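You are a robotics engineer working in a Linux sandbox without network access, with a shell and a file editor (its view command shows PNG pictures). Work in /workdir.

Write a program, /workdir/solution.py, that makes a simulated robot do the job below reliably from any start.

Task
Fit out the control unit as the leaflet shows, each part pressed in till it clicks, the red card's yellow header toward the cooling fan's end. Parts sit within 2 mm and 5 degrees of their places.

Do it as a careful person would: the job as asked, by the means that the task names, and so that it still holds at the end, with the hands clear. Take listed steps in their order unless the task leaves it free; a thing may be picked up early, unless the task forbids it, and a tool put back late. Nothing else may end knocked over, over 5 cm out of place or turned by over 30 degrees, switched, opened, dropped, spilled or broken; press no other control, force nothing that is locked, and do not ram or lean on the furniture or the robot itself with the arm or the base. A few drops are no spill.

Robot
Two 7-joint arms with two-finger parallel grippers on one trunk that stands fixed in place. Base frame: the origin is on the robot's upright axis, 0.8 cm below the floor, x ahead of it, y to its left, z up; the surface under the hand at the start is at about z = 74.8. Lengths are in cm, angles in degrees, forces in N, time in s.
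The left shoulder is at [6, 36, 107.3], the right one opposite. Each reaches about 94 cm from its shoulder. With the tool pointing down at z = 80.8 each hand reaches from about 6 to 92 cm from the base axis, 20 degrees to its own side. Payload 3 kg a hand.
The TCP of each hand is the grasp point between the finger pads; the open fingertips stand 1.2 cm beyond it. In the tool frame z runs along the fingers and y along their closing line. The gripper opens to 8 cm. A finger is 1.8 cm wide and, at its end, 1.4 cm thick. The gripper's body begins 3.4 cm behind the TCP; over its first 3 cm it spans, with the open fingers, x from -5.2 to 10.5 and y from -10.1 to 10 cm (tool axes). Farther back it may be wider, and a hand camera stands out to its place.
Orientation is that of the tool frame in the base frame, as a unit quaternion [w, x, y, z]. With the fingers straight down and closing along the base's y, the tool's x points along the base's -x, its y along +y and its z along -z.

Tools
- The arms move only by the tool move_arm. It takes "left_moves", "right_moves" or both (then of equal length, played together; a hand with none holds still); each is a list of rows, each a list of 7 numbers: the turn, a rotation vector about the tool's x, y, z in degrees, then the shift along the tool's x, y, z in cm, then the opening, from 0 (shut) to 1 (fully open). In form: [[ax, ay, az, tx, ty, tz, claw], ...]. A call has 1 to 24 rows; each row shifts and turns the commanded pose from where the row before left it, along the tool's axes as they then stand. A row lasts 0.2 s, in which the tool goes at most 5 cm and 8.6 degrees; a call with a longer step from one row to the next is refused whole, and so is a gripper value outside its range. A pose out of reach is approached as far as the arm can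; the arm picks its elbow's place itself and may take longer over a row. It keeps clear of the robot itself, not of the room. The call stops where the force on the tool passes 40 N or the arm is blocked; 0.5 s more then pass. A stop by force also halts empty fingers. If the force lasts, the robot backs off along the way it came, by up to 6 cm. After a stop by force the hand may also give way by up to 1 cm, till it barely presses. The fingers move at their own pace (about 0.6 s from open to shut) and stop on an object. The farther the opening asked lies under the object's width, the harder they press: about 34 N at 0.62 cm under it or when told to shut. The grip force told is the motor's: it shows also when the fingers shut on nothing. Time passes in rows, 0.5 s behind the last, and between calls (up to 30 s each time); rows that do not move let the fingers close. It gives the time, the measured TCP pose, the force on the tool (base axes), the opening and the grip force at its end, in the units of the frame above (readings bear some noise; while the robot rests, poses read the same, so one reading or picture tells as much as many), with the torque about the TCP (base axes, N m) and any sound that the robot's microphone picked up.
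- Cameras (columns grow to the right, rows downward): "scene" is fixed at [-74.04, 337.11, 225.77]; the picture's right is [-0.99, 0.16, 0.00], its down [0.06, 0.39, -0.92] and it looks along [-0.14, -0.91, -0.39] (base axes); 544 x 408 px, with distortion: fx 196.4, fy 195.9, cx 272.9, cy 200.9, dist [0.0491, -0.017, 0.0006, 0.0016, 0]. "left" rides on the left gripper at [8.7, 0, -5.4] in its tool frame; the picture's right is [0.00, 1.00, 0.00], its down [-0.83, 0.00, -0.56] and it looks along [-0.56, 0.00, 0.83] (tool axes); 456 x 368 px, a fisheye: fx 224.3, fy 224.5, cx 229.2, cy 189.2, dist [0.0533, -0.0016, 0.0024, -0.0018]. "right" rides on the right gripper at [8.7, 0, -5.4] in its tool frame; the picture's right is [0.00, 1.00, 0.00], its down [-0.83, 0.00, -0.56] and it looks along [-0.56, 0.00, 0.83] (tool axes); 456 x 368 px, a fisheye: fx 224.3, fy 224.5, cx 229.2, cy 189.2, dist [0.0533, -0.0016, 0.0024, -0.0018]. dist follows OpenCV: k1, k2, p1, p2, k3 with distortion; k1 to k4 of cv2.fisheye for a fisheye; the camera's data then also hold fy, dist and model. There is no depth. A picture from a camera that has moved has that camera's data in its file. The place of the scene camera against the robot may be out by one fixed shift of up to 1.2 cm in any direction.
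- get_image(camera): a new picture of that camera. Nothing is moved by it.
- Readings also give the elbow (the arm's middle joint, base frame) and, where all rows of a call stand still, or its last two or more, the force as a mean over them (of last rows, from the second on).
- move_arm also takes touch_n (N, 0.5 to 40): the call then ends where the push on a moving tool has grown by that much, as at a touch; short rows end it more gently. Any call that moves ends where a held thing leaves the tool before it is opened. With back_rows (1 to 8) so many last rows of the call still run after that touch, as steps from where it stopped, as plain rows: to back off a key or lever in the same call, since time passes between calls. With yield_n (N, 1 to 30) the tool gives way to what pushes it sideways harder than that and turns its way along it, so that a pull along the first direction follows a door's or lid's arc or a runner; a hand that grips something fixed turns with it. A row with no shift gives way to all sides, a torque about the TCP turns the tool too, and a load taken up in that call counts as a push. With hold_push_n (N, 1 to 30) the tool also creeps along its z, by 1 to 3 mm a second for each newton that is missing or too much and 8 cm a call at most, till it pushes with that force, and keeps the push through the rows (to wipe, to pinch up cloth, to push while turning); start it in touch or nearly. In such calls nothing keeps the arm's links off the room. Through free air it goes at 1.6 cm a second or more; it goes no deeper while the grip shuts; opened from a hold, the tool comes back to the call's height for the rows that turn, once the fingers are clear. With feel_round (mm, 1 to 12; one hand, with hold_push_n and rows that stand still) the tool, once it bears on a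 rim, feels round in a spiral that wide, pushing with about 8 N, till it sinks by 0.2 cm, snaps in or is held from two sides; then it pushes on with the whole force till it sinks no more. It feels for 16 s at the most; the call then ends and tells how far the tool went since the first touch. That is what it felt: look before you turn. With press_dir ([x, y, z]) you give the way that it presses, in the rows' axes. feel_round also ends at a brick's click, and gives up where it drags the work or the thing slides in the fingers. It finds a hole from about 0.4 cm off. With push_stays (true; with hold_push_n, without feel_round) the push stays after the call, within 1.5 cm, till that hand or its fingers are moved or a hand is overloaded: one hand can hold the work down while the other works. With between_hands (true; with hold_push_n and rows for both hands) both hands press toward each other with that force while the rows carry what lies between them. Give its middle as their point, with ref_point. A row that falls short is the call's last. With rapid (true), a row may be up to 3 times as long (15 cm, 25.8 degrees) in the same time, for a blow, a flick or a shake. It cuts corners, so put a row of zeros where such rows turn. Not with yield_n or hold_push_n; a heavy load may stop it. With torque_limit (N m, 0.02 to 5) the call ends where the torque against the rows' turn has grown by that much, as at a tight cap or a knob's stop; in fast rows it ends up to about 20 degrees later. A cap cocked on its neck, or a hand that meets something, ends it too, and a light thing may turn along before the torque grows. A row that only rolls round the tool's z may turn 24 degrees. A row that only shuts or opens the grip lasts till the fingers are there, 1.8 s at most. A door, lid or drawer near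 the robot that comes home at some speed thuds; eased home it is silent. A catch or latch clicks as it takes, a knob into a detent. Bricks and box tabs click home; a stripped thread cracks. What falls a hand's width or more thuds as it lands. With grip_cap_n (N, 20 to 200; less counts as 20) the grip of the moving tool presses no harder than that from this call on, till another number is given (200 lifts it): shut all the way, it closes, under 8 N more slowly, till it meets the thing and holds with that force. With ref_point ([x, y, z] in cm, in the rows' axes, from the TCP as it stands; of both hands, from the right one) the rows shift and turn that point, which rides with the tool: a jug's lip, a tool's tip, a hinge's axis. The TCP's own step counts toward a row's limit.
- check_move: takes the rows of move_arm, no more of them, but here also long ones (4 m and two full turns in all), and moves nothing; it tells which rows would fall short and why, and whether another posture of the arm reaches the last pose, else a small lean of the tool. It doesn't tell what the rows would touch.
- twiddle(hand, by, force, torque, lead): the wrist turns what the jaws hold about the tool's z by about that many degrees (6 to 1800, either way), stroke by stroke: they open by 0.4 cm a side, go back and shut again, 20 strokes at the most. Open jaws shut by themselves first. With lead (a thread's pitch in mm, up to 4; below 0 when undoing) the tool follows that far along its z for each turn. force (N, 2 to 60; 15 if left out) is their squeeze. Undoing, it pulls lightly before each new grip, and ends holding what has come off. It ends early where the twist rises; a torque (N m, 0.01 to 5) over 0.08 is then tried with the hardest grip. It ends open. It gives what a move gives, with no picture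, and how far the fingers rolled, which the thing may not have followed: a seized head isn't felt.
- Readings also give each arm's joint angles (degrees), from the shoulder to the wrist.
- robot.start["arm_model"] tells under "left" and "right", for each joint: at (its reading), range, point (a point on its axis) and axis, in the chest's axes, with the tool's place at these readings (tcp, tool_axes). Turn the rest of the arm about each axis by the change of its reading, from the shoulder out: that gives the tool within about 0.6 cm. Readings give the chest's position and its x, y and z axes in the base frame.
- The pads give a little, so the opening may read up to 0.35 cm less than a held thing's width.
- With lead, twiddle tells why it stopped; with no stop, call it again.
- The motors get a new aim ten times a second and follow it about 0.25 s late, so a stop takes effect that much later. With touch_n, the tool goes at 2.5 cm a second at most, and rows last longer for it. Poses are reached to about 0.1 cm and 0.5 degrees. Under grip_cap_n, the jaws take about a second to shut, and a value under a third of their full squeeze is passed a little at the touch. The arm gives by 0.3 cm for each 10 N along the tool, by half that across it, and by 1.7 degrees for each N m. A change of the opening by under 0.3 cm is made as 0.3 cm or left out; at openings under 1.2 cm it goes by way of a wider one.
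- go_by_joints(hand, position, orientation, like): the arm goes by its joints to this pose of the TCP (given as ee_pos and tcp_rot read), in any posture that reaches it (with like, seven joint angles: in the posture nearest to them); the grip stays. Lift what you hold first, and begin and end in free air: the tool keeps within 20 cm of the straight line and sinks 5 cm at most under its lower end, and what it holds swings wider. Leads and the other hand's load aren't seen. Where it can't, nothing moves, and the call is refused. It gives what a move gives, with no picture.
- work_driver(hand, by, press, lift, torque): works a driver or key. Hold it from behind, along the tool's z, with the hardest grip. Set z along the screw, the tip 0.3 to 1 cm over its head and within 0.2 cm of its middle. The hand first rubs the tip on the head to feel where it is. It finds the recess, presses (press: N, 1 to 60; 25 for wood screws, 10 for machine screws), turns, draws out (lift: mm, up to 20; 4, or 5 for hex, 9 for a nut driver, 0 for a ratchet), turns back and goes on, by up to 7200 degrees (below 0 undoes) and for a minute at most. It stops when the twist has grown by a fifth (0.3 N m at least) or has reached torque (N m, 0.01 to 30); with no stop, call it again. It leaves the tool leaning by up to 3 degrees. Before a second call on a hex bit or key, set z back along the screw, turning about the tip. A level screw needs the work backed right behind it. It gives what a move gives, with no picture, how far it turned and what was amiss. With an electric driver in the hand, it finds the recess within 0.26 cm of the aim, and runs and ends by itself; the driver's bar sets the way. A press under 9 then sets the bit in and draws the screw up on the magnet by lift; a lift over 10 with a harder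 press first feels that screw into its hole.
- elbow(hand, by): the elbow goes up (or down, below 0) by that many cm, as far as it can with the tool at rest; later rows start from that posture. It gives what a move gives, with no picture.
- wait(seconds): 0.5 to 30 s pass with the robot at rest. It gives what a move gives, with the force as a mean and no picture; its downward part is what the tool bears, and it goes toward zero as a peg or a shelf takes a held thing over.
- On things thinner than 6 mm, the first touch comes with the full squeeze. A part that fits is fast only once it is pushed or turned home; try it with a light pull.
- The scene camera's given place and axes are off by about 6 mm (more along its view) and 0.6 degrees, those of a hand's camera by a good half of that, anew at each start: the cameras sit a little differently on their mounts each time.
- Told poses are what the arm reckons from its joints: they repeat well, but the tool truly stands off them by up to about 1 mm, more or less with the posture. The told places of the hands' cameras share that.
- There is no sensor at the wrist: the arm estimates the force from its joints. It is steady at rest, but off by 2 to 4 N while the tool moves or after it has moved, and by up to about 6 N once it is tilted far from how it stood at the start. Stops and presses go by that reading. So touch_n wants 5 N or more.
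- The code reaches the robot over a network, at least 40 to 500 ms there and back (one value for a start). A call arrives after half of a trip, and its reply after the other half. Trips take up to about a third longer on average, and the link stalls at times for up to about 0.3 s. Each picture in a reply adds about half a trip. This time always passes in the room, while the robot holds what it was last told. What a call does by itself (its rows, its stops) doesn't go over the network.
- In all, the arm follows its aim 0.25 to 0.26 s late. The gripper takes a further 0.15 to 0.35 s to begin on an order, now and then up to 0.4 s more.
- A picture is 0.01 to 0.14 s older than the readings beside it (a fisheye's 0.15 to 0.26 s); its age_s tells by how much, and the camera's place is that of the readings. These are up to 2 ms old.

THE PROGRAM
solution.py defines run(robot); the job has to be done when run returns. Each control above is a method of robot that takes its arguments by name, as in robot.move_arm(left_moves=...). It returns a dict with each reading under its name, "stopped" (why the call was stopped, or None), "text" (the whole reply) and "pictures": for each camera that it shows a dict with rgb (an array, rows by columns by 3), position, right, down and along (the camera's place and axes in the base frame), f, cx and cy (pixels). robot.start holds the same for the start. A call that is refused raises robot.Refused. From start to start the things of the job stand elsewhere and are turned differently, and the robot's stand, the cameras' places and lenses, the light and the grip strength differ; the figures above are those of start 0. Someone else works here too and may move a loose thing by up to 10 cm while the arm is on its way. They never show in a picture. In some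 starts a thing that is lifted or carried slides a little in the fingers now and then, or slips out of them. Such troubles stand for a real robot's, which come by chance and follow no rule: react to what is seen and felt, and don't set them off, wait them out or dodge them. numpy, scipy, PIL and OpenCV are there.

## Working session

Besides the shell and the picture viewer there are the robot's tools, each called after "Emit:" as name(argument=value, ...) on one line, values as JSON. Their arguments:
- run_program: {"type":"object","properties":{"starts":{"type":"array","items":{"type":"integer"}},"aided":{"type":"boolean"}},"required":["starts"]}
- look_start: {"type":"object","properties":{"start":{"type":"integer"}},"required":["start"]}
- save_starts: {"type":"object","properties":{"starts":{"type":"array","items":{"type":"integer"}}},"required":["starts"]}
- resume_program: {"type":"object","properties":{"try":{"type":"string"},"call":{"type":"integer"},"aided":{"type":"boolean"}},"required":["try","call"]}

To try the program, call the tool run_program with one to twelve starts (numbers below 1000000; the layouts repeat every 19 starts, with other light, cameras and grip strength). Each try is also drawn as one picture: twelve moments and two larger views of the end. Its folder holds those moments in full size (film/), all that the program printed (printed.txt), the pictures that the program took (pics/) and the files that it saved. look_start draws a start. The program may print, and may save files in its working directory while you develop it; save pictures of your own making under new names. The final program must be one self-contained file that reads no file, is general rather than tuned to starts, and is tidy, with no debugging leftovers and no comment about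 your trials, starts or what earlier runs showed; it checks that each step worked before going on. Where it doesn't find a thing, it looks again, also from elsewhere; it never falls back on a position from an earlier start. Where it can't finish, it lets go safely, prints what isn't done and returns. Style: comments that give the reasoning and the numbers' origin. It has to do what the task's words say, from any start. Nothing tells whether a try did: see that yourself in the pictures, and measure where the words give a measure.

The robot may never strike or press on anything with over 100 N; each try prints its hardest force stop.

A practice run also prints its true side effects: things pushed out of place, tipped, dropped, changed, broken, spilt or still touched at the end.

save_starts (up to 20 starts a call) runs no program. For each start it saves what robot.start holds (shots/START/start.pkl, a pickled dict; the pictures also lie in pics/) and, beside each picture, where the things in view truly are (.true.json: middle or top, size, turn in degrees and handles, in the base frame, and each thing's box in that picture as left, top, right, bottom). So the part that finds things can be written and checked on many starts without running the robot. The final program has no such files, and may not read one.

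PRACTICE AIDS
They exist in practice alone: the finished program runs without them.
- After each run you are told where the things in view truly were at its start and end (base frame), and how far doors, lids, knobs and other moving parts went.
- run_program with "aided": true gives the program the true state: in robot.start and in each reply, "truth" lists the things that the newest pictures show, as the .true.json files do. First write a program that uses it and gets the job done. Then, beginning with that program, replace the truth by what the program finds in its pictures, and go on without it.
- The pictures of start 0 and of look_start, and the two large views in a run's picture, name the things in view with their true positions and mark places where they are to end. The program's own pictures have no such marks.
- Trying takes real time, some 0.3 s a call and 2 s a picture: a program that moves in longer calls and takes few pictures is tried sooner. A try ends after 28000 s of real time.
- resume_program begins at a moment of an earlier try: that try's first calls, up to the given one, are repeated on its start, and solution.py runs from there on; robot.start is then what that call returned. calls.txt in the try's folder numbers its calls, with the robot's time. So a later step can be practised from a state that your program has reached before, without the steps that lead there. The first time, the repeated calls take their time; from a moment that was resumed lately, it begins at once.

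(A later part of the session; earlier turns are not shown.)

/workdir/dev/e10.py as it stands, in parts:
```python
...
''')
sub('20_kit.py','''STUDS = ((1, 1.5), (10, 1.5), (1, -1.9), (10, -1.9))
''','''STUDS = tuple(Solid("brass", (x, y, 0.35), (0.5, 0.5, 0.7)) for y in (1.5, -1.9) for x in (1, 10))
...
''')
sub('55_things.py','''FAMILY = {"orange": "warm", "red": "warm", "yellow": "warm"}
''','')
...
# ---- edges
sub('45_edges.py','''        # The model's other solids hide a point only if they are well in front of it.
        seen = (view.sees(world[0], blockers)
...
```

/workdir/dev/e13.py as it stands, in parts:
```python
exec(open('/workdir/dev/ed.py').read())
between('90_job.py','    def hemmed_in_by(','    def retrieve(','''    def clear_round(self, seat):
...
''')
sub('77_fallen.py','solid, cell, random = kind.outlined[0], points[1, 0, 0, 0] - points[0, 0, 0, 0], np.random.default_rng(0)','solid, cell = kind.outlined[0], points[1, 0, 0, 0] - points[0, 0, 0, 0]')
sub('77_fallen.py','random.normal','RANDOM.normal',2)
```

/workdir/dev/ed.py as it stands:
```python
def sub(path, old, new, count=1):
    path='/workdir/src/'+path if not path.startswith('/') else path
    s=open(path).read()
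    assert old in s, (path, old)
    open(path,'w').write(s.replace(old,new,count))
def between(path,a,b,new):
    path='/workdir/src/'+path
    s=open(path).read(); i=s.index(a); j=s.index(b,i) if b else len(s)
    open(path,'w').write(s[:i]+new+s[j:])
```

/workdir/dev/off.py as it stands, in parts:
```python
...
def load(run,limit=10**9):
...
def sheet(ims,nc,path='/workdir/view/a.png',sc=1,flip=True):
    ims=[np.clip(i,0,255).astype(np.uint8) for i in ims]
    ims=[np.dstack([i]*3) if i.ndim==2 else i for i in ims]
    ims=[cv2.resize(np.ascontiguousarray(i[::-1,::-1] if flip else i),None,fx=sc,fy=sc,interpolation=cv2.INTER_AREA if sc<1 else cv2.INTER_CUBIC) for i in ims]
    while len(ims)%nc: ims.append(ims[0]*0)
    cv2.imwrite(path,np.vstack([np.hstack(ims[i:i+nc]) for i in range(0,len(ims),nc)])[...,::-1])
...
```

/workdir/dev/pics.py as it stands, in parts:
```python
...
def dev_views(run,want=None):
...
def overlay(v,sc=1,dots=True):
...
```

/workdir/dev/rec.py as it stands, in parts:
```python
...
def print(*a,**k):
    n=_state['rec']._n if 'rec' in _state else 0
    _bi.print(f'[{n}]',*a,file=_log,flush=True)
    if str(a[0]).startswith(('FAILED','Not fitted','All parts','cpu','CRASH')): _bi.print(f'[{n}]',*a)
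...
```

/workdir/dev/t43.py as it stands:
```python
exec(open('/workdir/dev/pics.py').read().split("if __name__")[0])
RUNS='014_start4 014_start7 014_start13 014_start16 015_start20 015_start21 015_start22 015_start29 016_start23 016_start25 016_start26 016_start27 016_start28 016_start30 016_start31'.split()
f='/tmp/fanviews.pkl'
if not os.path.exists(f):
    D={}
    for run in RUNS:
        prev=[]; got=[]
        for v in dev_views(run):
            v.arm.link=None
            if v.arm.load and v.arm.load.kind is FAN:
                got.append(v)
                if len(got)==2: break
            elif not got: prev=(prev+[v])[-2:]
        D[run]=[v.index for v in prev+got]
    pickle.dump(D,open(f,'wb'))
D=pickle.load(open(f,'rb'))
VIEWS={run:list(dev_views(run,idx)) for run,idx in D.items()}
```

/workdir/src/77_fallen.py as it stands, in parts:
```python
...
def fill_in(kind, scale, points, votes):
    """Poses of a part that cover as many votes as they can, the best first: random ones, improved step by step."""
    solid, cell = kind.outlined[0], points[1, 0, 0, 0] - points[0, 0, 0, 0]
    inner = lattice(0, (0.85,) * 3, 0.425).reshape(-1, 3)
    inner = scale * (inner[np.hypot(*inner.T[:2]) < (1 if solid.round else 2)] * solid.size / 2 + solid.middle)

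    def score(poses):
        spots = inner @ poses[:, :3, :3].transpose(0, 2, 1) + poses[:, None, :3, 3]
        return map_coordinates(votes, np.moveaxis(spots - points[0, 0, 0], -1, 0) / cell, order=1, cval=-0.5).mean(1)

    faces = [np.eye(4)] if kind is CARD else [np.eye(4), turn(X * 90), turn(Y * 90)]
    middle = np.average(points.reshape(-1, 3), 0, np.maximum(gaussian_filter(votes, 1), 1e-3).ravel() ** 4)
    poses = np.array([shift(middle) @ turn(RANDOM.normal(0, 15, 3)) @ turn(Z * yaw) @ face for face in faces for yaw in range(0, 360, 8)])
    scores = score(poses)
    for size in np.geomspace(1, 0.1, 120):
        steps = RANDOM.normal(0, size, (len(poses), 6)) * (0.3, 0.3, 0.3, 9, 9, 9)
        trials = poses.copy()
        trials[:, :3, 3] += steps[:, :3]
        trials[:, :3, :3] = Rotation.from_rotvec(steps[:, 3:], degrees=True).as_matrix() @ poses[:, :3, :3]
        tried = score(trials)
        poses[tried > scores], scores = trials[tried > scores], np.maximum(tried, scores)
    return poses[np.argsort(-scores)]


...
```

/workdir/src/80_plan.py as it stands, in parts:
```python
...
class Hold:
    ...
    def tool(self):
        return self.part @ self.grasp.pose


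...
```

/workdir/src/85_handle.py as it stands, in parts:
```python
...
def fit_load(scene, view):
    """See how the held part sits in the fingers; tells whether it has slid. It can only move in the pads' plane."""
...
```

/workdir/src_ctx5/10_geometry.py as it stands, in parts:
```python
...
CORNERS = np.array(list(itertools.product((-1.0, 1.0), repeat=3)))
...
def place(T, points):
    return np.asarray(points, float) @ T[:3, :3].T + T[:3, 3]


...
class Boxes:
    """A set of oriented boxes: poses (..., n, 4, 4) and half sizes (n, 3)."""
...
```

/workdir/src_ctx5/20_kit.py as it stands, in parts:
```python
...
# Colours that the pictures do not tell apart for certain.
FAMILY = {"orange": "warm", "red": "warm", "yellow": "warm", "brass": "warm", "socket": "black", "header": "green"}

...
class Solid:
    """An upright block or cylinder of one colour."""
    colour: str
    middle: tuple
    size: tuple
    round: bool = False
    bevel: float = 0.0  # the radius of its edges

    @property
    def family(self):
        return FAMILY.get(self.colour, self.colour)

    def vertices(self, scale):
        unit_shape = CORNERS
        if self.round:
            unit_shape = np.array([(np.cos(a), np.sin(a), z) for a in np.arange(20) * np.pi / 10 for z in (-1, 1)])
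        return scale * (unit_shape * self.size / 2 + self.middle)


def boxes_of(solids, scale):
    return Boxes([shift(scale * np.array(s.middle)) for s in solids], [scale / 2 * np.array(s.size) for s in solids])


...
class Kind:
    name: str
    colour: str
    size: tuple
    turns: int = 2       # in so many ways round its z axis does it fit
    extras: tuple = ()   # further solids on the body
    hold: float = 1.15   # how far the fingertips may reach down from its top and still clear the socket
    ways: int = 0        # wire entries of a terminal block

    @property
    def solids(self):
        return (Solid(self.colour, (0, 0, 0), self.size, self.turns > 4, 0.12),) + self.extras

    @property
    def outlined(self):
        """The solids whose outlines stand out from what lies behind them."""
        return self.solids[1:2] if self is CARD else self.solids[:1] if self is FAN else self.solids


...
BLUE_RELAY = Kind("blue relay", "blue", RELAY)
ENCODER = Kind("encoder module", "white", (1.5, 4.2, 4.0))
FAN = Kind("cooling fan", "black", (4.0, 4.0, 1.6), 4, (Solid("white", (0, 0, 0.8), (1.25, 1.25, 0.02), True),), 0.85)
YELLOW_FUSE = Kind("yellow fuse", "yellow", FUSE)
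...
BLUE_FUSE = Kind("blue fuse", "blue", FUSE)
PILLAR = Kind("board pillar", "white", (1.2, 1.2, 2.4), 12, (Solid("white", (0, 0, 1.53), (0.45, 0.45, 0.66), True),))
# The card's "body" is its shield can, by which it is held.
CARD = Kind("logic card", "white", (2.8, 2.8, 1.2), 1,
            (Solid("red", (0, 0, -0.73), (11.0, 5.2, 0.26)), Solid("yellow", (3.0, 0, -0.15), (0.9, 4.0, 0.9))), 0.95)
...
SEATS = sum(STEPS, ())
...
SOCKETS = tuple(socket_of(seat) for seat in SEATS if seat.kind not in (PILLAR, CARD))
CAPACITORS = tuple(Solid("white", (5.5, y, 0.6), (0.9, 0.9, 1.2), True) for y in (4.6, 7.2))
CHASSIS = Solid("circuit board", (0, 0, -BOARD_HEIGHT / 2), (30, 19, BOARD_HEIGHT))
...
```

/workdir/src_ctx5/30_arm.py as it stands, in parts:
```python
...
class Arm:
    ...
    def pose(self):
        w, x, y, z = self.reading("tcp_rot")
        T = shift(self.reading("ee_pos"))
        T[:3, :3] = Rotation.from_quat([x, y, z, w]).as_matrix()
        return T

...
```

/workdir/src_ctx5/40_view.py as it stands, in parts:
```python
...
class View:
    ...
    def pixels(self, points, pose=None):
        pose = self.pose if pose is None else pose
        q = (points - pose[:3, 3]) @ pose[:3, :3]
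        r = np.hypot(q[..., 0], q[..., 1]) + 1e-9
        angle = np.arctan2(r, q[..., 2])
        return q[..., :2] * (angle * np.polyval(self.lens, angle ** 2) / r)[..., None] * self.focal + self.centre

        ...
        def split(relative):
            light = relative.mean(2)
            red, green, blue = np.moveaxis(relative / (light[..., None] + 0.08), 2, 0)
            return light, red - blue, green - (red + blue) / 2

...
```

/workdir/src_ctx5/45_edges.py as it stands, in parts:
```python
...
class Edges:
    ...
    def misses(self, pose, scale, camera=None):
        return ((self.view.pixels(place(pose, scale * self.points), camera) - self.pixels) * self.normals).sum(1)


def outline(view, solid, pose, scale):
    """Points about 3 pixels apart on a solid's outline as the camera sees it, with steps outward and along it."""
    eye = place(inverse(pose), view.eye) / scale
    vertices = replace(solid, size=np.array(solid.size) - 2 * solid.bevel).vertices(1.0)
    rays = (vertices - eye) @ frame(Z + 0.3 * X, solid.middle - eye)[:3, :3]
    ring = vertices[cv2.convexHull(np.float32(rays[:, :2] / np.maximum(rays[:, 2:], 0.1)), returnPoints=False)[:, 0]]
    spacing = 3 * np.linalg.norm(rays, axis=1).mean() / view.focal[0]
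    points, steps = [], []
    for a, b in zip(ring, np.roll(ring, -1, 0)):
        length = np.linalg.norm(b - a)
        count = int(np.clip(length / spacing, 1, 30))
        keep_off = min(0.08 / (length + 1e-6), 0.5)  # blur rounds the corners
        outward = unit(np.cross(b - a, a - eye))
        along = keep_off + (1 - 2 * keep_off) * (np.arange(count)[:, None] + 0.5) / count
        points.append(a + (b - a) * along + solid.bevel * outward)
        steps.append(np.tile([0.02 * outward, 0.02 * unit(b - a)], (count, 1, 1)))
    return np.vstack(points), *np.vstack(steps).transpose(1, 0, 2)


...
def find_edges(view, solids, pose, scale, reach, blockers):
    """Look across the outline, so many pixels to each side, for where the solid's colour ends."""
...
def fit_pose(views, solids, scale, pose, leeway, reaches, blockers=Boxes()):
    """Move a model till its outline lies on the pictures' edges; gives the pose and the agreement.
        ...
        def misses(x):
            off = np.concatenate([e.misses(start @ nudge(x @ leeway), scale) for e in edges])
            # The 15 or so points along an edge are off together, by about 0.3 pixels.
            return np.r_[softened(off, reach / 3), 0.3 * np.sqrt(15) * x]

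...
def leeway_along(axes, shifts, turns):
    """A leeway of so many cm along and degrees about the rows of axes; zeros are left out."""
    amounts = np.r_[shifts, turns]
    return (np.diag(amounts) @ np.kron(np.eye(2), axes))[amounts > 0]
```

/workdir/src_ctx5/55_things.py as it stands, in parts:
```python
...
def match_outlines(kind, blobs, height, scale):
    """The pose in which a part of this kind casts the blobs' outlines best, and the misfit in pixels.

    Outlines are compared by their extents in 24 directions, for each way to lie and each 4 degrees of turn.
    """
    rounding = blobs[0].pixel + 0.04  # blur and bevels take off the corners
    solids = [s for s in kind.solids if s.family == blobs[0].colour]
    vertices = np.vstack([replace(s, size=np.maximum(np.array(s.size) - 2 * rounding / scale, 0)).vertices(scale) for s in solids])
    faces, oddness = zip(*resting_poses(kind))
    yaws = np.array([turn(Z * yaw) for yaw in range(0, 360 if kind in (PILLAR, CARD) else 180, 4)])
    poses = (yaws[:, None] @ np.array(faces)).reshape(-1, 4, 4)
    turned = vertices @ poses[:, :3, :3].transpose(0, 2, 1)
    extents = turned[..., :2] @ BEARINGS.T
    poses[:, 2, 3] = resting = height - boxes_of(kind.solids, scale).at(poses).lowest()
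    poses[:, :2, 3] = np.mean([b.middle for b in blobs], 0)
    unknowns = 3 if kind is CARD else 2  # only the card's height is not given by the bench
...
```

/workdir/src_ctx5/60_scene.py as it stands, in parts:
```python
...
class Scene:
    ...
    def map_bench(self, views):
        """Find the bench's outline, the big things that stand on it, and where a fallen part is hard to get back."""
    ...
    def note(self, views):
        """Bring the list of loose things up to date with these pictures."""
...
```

```bash
cd /workdir && grep -n "\.round\b\|, True)" src/*.py | grep -v "np.round" ; cat > /tmp/e.py <<'E'
exec(open('/workdir/dev/ed.py').read())
sub('20_kit.py','''    round: bool = False
    bevel: float = 0.0  # the radius of its edges
''','''    radius: float = 0.0  # of its upright edges; half its width makes a cylinder
    bevel: float = 0.0   # the radius of all its edges
''')
between('20_kit.py','        unit_shape = CORNERS','def boxes_of','''        half = np.array(self.size) / 2
        if not self.radius:
            return scale * (CORNERS * half + self.middle)
        ring = np.array([(np.cos(a), np.sin(a), z) for a in np.arange(0.5, 20) * np.pi / 10 for z in (-1, 1)])
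        return scale * (np.sign(ring) * half + min(self.radius, half[0]) * (ring - np.sign(ring)) + self.middle)


''')
sub('20_kit.py','''    ways: int = 0        # wire entries of a terminal block
''','''    ways: int = 0        # wire entries of a terminal block
    edges: tuple = (0.0, 0.12)  # the body's radius and bevel
''')
sub('20_kit.py','self.size, self.turns > 4, 0.12),)','self.size, *self.edges),)')
sub('20_kit.py','''(Solid("white", (0, 0, 0.8), (1.25, 1.25, 0.02), True),), 0.85)''','''(Solid("pale", (0, 0, 0.8), (1.25, 1.25, 0.02), 0.63),), 0.85, edges=(0.3, 0.02))''')
sub('20_kit.py','''(0.45, 0.45, 0.66), True),))''','''(0.45, 0.45, 0.66), 0.23),), edges=(0.6, 0.12))''')
sub('20_kit.py','(0.9, 0.9, 1.2), True)','(0.9, 0.9, 1.2), 0.45)')
sub('20_kit.py','"header": "green"}','"header": "green", "pale": "white"}')
sub('20_kit.py','self.solids[1:2] if self is CARD else self.solids[:1] if self is FAN else self.solids','self.solids[1:2] if self is CARD else self.solids')
sub('77_fallen.py','(1 if solid.round else 2)','(1 if kind is PILLAR else 2)')
E
python3 /tmp/e.py; cat > /tmp/t.py <<'E'
exec(open('/workdir/dev/t43.py').read())
import warnings; warnings.simplefilter('ignore')
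for size,r,b in (((4,4,1.6),.3,.02),((4,4,1.6),.4,.02),((3.96,3.96,1.6),.3,0.0),((4,3.9,1.6),.3,.02),((3.92,3.92,1.6),.3,0.0),((3.92,3.92,1.65),.2,0.0)):
  rows=[]
  for run,vs in VIEWS.items():
    v=vs[2]; sc=v.scene; bare=copy(v); bare.held=Boxes(); pose=v.tool@v.arm.load.pose
    body=Solid('black',(0,0,0),size,r,b)
    e=find_edges(bare,[body],pose,sc.scale,4,Boxes()); ms=e.misses(pose,sc.scale)
    up=e.normals[:,1]; side=abs(e.normals[:,0])>.7; top=e.points[:,2]>.7
    f=lambda m: np.mean([np.median(ms[m&(e.normals[:,0]*s>0)]) for s in (1,-1)])
    w=vs[1]; p=[t for t in w.scene.things if t.kind is FAN][0].pose
    p=fit_pose([w],[body,FAN.solids[1]],sc.scale,p,leeway_along(p[:3,:3],(.5,.5,0),(0,0,6)),(5,3,2))[0]
    e2=find_edges(w,[body],p,sc.scale,4,Boxes()); m2=e2.misses(p,sc.scale)
    rows.append([np.median(ms[up>.8]),np.median(ms[up<-.8]),f(side&top),f(side&~top),np.mean(m2[abs(e2.normals[:,0])>.7]),np.mean(m2[abs(e2.normals[:,1])>.7])])
  print(size,r,b,'far near sidetop sideupright | bench sides, ends',np.nanmedian(rows,0))
E
python3 /tmp/t.py
```

```text
src/20_kit.py:29:        if self.round:
src/20_kit.py:62:FAN = Kind("cooling fan", "black", (4.0, 4.0, 1.6), 4, (Solid("white", (0, 0, 0.8), (1.25, 1.25, 0.02), True),), 0.85)
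src/20_kit.py:66:PILLAR = Kind("board pillar", "white", (1.2, 1.2, 2.4), 12, (Solid("white", (0, 0, 1.53), (0.45, 0.45, 0.66), True),))
src/20_kit.py:106:CAPACITORS = tuple(Solid("white", (5.5, y, 0.6), (0.9, 0.9, 1.2), True) for y in (4.6, 7.2))
src/60_scene.py:25:        return np.array([cv2.pointPolygonTest(self.outline, (float(p[0]), float(p[1])), True) for p in points])
src/75_look.py:65:    ways = list(itertools.product((False, True), range(0, 360, 30), ((0, 22), (0, 37), (0, 54), (30, 54), (-30, 54))))
src/77_fallen.py:32:    inner = scale * (inner[np.hypot(*inner.T[:2]) < (1 if solid.round else 2)] * solid.size / 2 + solid.middle)
(4, 4, 1.6) 0.3 0.02 far near sidetop sideupright | bench sides, ends [-0.45  0.6  -0.21  0.21  0.13  0.06]
(4, 4, 1.6) 0.4 0.02 far near sidetop sideupright | bench sides, ends [-0.54  0.57 -0.41 -0.45 -0.03 -0.04]
(3.96, 3.96, 1.6) 0.3 0.0 far near sidetop sideupright | bench sides, ends [-0.5   0.44 -0.51 -0.24 -0.11 -0.06]
(4, 3.9, 1.6) 0.3 0.02 far near sidetop sideupright | bench sides, ends [-0.83  0.59 -1.22 -0.85 -0.48 -0.03]
(3.92, 3.92, 1.6) 0.3 0.0 far near sidetop sideupright | bench sides, ends [-0.73  0.11 -0.94 -0.86 -0.4  -0.31]
(3.92, 3.92, 1.65) 0.2 0.0 far near sidetop sideupright | bench sides, ends [-0.24  0.5  -0.73 -0.23 -0.19 -0.02]
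```

```bash
cd /workdir && cat > /tmp/t.py <<'E'
exec(open('/workdir/dev/t43.py').read())
for run,vs in VIEWS.items():
    a,b=vs[2:4]; fit_load(a.scene,a); b.arm.load.pose=a.arm.load.pose; fit_load(b.scene,b)
E
python3 /tmp/t.py | paste - - ; cat > dev/t44.py <<'E'
import re,sys,collections,numpy as np
np.set_printoptions(precision=2,suppress=True,linewidth=170)
num=lambda s:[float(x) for x in re.findall(r'-?\d+\.?\d*(?:e-?\d+)?',s)]
S=collections.defaultdict(list)
for run in sys.argv[1:]:
    loads=[];T=[];P=[0,0]
    for l in open(f'/workdir/runs/{run}/log.txt'):
        b=l.split(']',1)[1].strip() if ']' in l else ''
        if b.startswith('pick'): loads=[]
        if b.startswith('load'): v=num(b); loads.append((v[0],v[2],v[4],v[6]))
        if b.startswith('touch'): T.append(num(b)[0])
        if b.startswith('press'): P=num(b.split('}')[1])[2:4]
        m=re.match('The (.*) is in',b)
        if m:
            if loads: S[m[1].split()[-1]].append([*loads[0],*loads[-1],*P,T[0]<.4,len(T)>1])
            T=[]
print('first look ag x z tilt | last look | final xy | straight in, repeated')
for k,v in S.items():
    v=np.array(v,float); print(k.ljust(7),len(v),np.median(v[:,:10],0),v[:,10:].mean(0)); print('          ',1.48*np.median(abs(v-np.median(v,0)),0)[:10])
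E
python3 dev/t44.py 015_start2{0,1,2,9} 016_start{23,25,26,27,28,30,31}
```

```text
   load left 1.0 1.0 [-0.01  0.04 -0.05] [ 0.  -0.3  0. ]	   load left 0.28 0.28 [-0.08  0.   -0.13] [-0.1  0.9  0.1]
   load right 0.92 0.92 [-0.04  0.03  0.03] [ 0.  -0.2  0. ]	   load right 0.62 0.62 [-0.   -0.01  0.  ] [ 0.1 -0.1 -0.1]
   load right 0.88 0.88 [-0.01 -0.01 -0.03] [-0.1 -0.2  0. ]	   load right 0.76 0.76 [-0.01 -0.    0.  ] [-0. -0.  0.]
   load left 0.98 0.98 [-0.04 -0.04  0.01] [-0.   0.1 -0.1]	   load left 0.83 0.83 [-0.02 -0.   -0.23] [-0.3 -0.2  0.2]
   load right 0.85 0.85 [-0.07  0.05 -0.07] [-0.1  0.2  0.2]	   load right 0.9 0.9 [-0.01  0.    0.02] [-0.  -0.4 -0. ]
   load left 0.96 0.96 [ 0.   -0.03  0.  ] [-0.  -0.2 -0. ]	   load left 0.83 0.83 [ 0.01 -0.    0.  ] [-0.  -0.3 -0. ]
   load right 1.0 1.0 [-0.02  0.01 -0.03] [-0.1  0.5  0.1]	   load right 0.78 0.78 [ 0.02  0.01 -0.01] [-0.   0.1  0.1]
   load right 0.9 0.9 [-0.02  0.07  0.04] [-0.  -0.3  0.1]	   load right 0.88 0.88 [-0.01  0.01  0.01] [-0.   0.1  0. ]
   load left 1.0 1.0 [-0.02  0.02 -0.  ] [-0.  -0.2  0.1]	   load left 0.74 0.74 [ 0.05 -0.01 -0.03] [ 0.   0.3 -0. ]
   load right 0.92 0.92 [-0.05  0.   -0.02] [-0.1  0.  -0. ]	   load right 0.71 0.71 [-0.02  0.    0.02] [-0.  -0.2 -0. ]
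   load right 0.95 0.95 [-0.06  0.02 -0.02] [ 0.  -0.5  0.1]	   load right 0.68 0.68 [ 0.    0.   -0.01] [ 0.  -0.7  0. ]
   load left 0.97 0.97 [-0.   -0.01  0.  ] [ 0.1 -0.6 -0.1]	   load left 0.81 0.81 [-0.01 -0.    0.01] [0.  0.2 0. ]
   load left 0.94 0.94 [ 0.    0.08 -0.06] [ 0.  -0.3  0.1]	   load left 0.79 0.79 [-0.    0.01  0.  ] [ 0.  -0.2  0. ]
   load right 0.91 0.91 [-0.02  0.02 -0.01] [-0.1 -0.1  0.1]	   load right 0.74 0.74 [0. 0. 0.] [-0.  -0.1  0. ]
   load right 0.96 0.96 [-0.03 -0.   -0.  ] [ 0.1 -0.4 -0. ]	   load right 0.94 0.94 [ 0.01 -0.   -0.  ] [ 0.  -0.1 -0. ]
first look ag x z tilt | last look | final xy | straight in, repeated
relay   33 [ 0.96 -0.02 -0.03 -0.2   0.95  0.02 -0.02  0.3   0.05  0.03] [0. 0.]
           [0.06 0.04 0.04 0.59 0.06 0.04 0.04 0.74 0.07 0.06]
module  11 [ 0.93  0.06 -0.06 -0.6   0.96  0.04  0.01  0.8  -0.01 -0.05] [0.09 0.  ]
           [0.06 0.07 0.04 0.74 0.03 0.04 0.03 0.59 0.07 0.07]
fan     11 [ 0.8  -0.03  0.02 -2.2   0.64 -0.06  0.04 -0.5  -0.1   0.03] [0.82 0.18]
           [0.04 0.03 0.04 0.44 0.06 0.03 0.01 0.59 0.04 0.03]
fuse    33 [ 0.94 -0.02 -0.02 -0.1   0.91  0.01 -0.01  0.1   0.    0.  ] [0.09 0.  ]
           [0.09 0.01 0.03 0.74 0.1  0.04 0.03 0.44 0.09 0.03]
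pillar  44 [ 0.55  0.01 -0.06 -1.45  0.79  0.02  0.01 -0.2   0.02  0.  ] [0.41 0.07]
           [0.07 0.03 0.03 0.67 0.1  0.03 0.06 0.59 0.06 0.01]
card    11 [ 0.95  0.02  0.01 -0.2   0.89  0.03 -0.06 -0.1   0.02  0.01] [0.55 0.  ]
           [0.03 0.03 0.06 0.15 0.09 0.03 0.06 0.44 0.04 0.03]
block   44 [ 0.99 -0.01 -0.04 -0.1   1.    0.   -0.01  0.05  0.02  0.  ] [0.61 0.  ]
           [0.01 0.03 0.03 0.3  0.   0.04 0.05 0.37 0.03 0.03]
```

```bash
cd /workdir && cat > dev/t45.py <<'E'
exec(open('/workdir/dev/pics.py').read().split("if __name__")[0])
RUNS='015_start20 015_start21 015_start22 015_start29 016_start23 016_start25 016_start26 016_start27 016_start28 016_start30 016_start31'.split()
f='/tmp/loadviews.pkl'
if not os.path.exists(f):
    pickle.dump({run:[(v.index,v.arm.load.kind.name) for v in dev_views(run) if v.arm.load] for run in RUNS},open(f,'wb'))
D=pickle.load(open(f,'rb'))
def load_views(name,n=99): return {run:list(dev_views(run,[i for i,k in idx if name in k][:n])) for run,idx in D.items()}
def zoom(v,r=130):
    im=overlay(v,3)[::-1,::-1]
    c=(v.pixels(place(v.tool,v.arm.load.pose[:3,3]))*3).astype(int)
    return np.ascontiguousarray(im[c[1]-r:c[1]+r,c[0]-r:c[0]+r][::-1,::-1])
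E
cat > /tmp/t.py <<'E'
exec(open('/workdir/dev/t45.py').read())
V=load_views('pillar',2); ims=[]
for j in (0,1):
  for run in list(V)[:5]:
    v=V[run][j]; fit_load(v.scene,v); ims.append(zoom(v))
sheet(ims,5,flip=False)
E
python3 /tmp/t.py
```

```text
   load right 0.55 0.55 [-0.01  0.01 -0.12] [ 0. -2. -0.]
   load right 0.55 0.55 [ 0.02  0.   -0.07] [-0.  -2.1  0. ]
   load right 0.6 0.6 [-0.01 -0.   -0.09] [-0.  -1.7  0. ]
   load left 0.4 0.4 [-0.04  0.   -0.12] [ 0.  -1.4 -0. ]
   load right 0.8 0.8 [ 0.06  0.   -0.08] [0.  0.4 0. ]
   load left 0.87 0.87 [-0.01  0.03 -0.08] [0.1 1.7 0. ]
   load left 0.89 0.89 [ 0.03 -0.02  0.06] [-0.  -0.8 -0. ]
   load left 0.77 0.77 [ 0.01 -0.01 -0.03] [-0.1  0.6  0. ]
   load right 0.37 0.37 [ 0.04  0.02 -0.05] [ 0.   0.9 -0. ]
   load left 0.62 0.62 [ 0.    0.01 -0.03] [ 0.1  0.3 -0. ]
```

View /workdir/view/a.png

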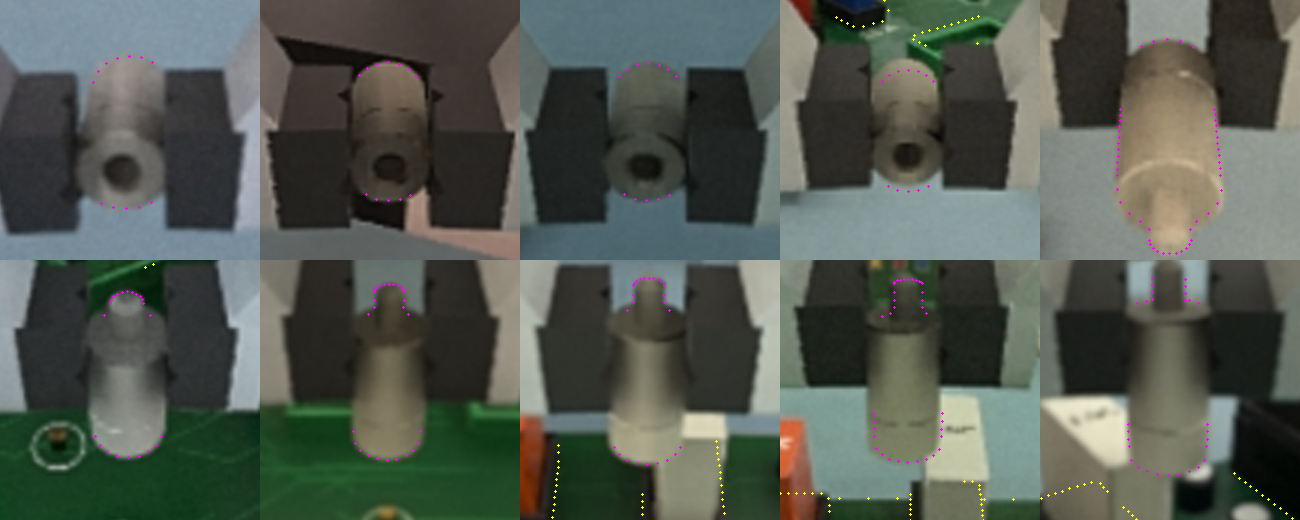

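```bash
cd /workdir && cat > /tmp/t.py <<'E'
exec(open('/workdir/dev/t45.py').read())
import io,contextlib,re
num=lambda s:[float(x) for x in re.findall(r'-?\d+\.?\d*(?:e-?\d+)?',s)]
def stats(name,variants):
    V=[v for vs in load_views(name,8).values() for v in vs]
    for var in variants:
        rows={0:[],1:[]}
        for v in V:
            keep=v.arm.load; v.arm.load=replace(keep,kind=replace(keep.kind,**var)); s=io.StringIO()
            with contextlib.redirect_stdout(s): slid=fit_load(v.scene,v)
            v.arm.load=keep; x=num(s.getvalue())
            if not slid: rows[int(keep.pose[2,2]<-.5)].append([x[0],x[2],x[4],x[6]])
        print(name,var,*(f'{np.median(r,0)} {1.48*np.median(abs(r-np.median(r,0)),0)[1:]}' for r in map(np.array,rows.values())))
stats('pillar',[dict(edges=(.6,b)) for b in (.12,.06,.02)])
stats('encoder',[dict(edges=(0,b)) for b in (.12,.06,.02)])
stats('relay',[dict(edges=(0,b)) for b in (.16,.12,.06)])
E
python3 /tmp/t.py
```

```text
pillar {'edges': (0.6, 0.12)} [ 0.55  0.   -0.06 -1.3 ] [0.01 0.03 0.74] [0.81 0.02 0.02 0.  ] [0.03 0.06 0.67]
pillar {'edges': (0.6, 0.06)} [ 0.6  -0.02 -0.06 -0.5 ] [0.01 0.03 0.74] [ 0.83  0.    0.01 -0.5 ] [0.03 0.06 0.89]
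pillar {'edges': (0.6, 0.02)} [ 0.6  -0.03 -0.06 -0.2 ] [0.01 0.03 0.44] [ 0.85 -0.01  0.01 -0.95] [0.02 0.04 1.11]
encoder {'edges': (0, 0.12)} [ 0.93  0.06 -0.06 -0.6 ] [0.06 0.04 0.74] [0.96 0.04 0.01 0.8 ] [0.04 0.03 0.59]
encoder {'edges': (0, 0.06)} [ 0.93 -0.01 -0.03 -0.1 ] [0.06 0.04 0.59] [0.93 0.   0.06 0.2 ] [0.03 0.03 0.44]
encoder {'edges': (0, 0.02)} [ 0.92 -0.05  0.    0.3 ] [0.06 0.03 0.59] [ 0.94 -0.03  0.08 -0.5 ] [0.01 0.04 0.89]
relay {'edges': (0, 0.16)} [ 0.98  0.02 -0.05 -0.5 ] [0.04 0.06 0.89] [ 0.95  0.06 -0.04  0.6 ] [0.05 0.04 0.74]
relay {'edges': (0, 0.12)} [ 0.98 -0.02 -0.03 -0.2 ] [0.04 0.04 0.74] [ 0.95  0.02 -0.01  0.25] [0.04 0.04 0.67]
relay {'edges': (0, 0.06)} [ 0.97 -0.07  0.01  0.3 ] [0.04 0.06 0.59] [ 0.96 -0.04  0.04 -0.2 ] [0.06 0.04 0.59]
```

```bash
cd /workdir && cat > /tmp/e.py <<'E'
exec(open('/workdir/dev/ed.py').read())
sub('20_kit.py','min(self.radius, half[0]) *','self.radius *')
sub('20_kit.py','''    def vertices(self, scale):''','''    def shrunk(self, by):
        return replace(self, size=np.maximum(np.array(self.size) - 2 * by, 0), radius=max(self.radius - by, 0))

    def vertices(self, scale):''')
sub('20_kit.py','0.63),)','0.625),)')
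sub('20_kit.py','0.23),), edges=(0.6, 0.12))','0.225),), edges=(0.6, 0.06))')
sub('20_kit.py','(1.5, 4.2, 4.0))','(1.5, 4.2, 4.0), edges=(0, 0.07))')
sub('45_edges.py','replace(solid, size=np.array(solid.size) - 2 * solid.bevel).vertices(1.0)','solid.shrunk(solid.bevel).vertices(1.0)')
sub('55_things.py','replace(s, size=np.maximum(np.array(s.size) - 2 * rounding / scale, 0)).vertices(scale)','s.shrunk(rounding / scale).vertices(scale)')
E
python3 /tmp/e.py; dev/build.sh; cat > dev/t46.py <<'E'
exec(open('/workdir/dev/pics.py').read().split("if __name__")[0])
import collections
# what the first overview finds, with the run's calibration
for run in sys.argv[1:]:
    vs=[]
    for v in dev_views(run):
        vs.append(v)
        if v.scene.things: break
    last={}
    for v in dev_views(run):
        if v.scene.things: last.setdefault(v.arm.side,v)
        if len(last)==2: break
    sc=vs[-1].scene; sc.things=[]
    for v in vs[:8]: v.arm.mount,v.arm.palette=last[v.arm.side].arm.mount,last[v.arm.side].arm.palette
    sc.map_bench(vs[:8]); sc.note(vs[:8])
    want=collections.Counter(s.kind.name for s in SEATS); got=collections.Counter(t.kind.name for t in sc.things if t.kind)
    print(run,'missing',dict(want-got),'extra',dict(got-want),'other',sum(not t.kind for t in sc.things),'worst',max((round(t.misfits[t.kind],2),t.kind.name) for t in sc.things if t.kind))
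E
python3 dev/t46.py 015_start2{0,1,2,9} 016_start{23,25,26,27,28,30,31} | sed 's/np.float64//'
```

```text
2147 solution.py
015_start20 missing {} extra {'board pillar': 1} other 1 worst ((1.43), 'board pillar')
015_start21 missing {} extra {} other 1 worst ((0.74), 'board pillar')
015_start22 missing {} extra {} other 1 worst ((0.73), 'board pillar')
015_start29 missing {} extra {'logic card': 1} other 1 worst ((1.86), 'logic card')
016_start23 missing {} extra {} other 2 worst ((0.55), 'logic card')
016_start25 missing {} extra {} other 2 worst ((0.58), 'logic card')
016_start26 missing {} extra {} other 1 worst ((0.68), 'logic card')
016_start27 missing {} extra {} other 1 worst ((0.61), 'board pillar')
016_start28 missing {} extra {} other 1 worst ((0.68), 'encoder module')
016_start30 missing {} extra {} other 1 worst ((0.71), 'board pillar')
016_start31 missing {} extra {'logic card': 1} other 1 worst ((1.75), 'logic card')
```

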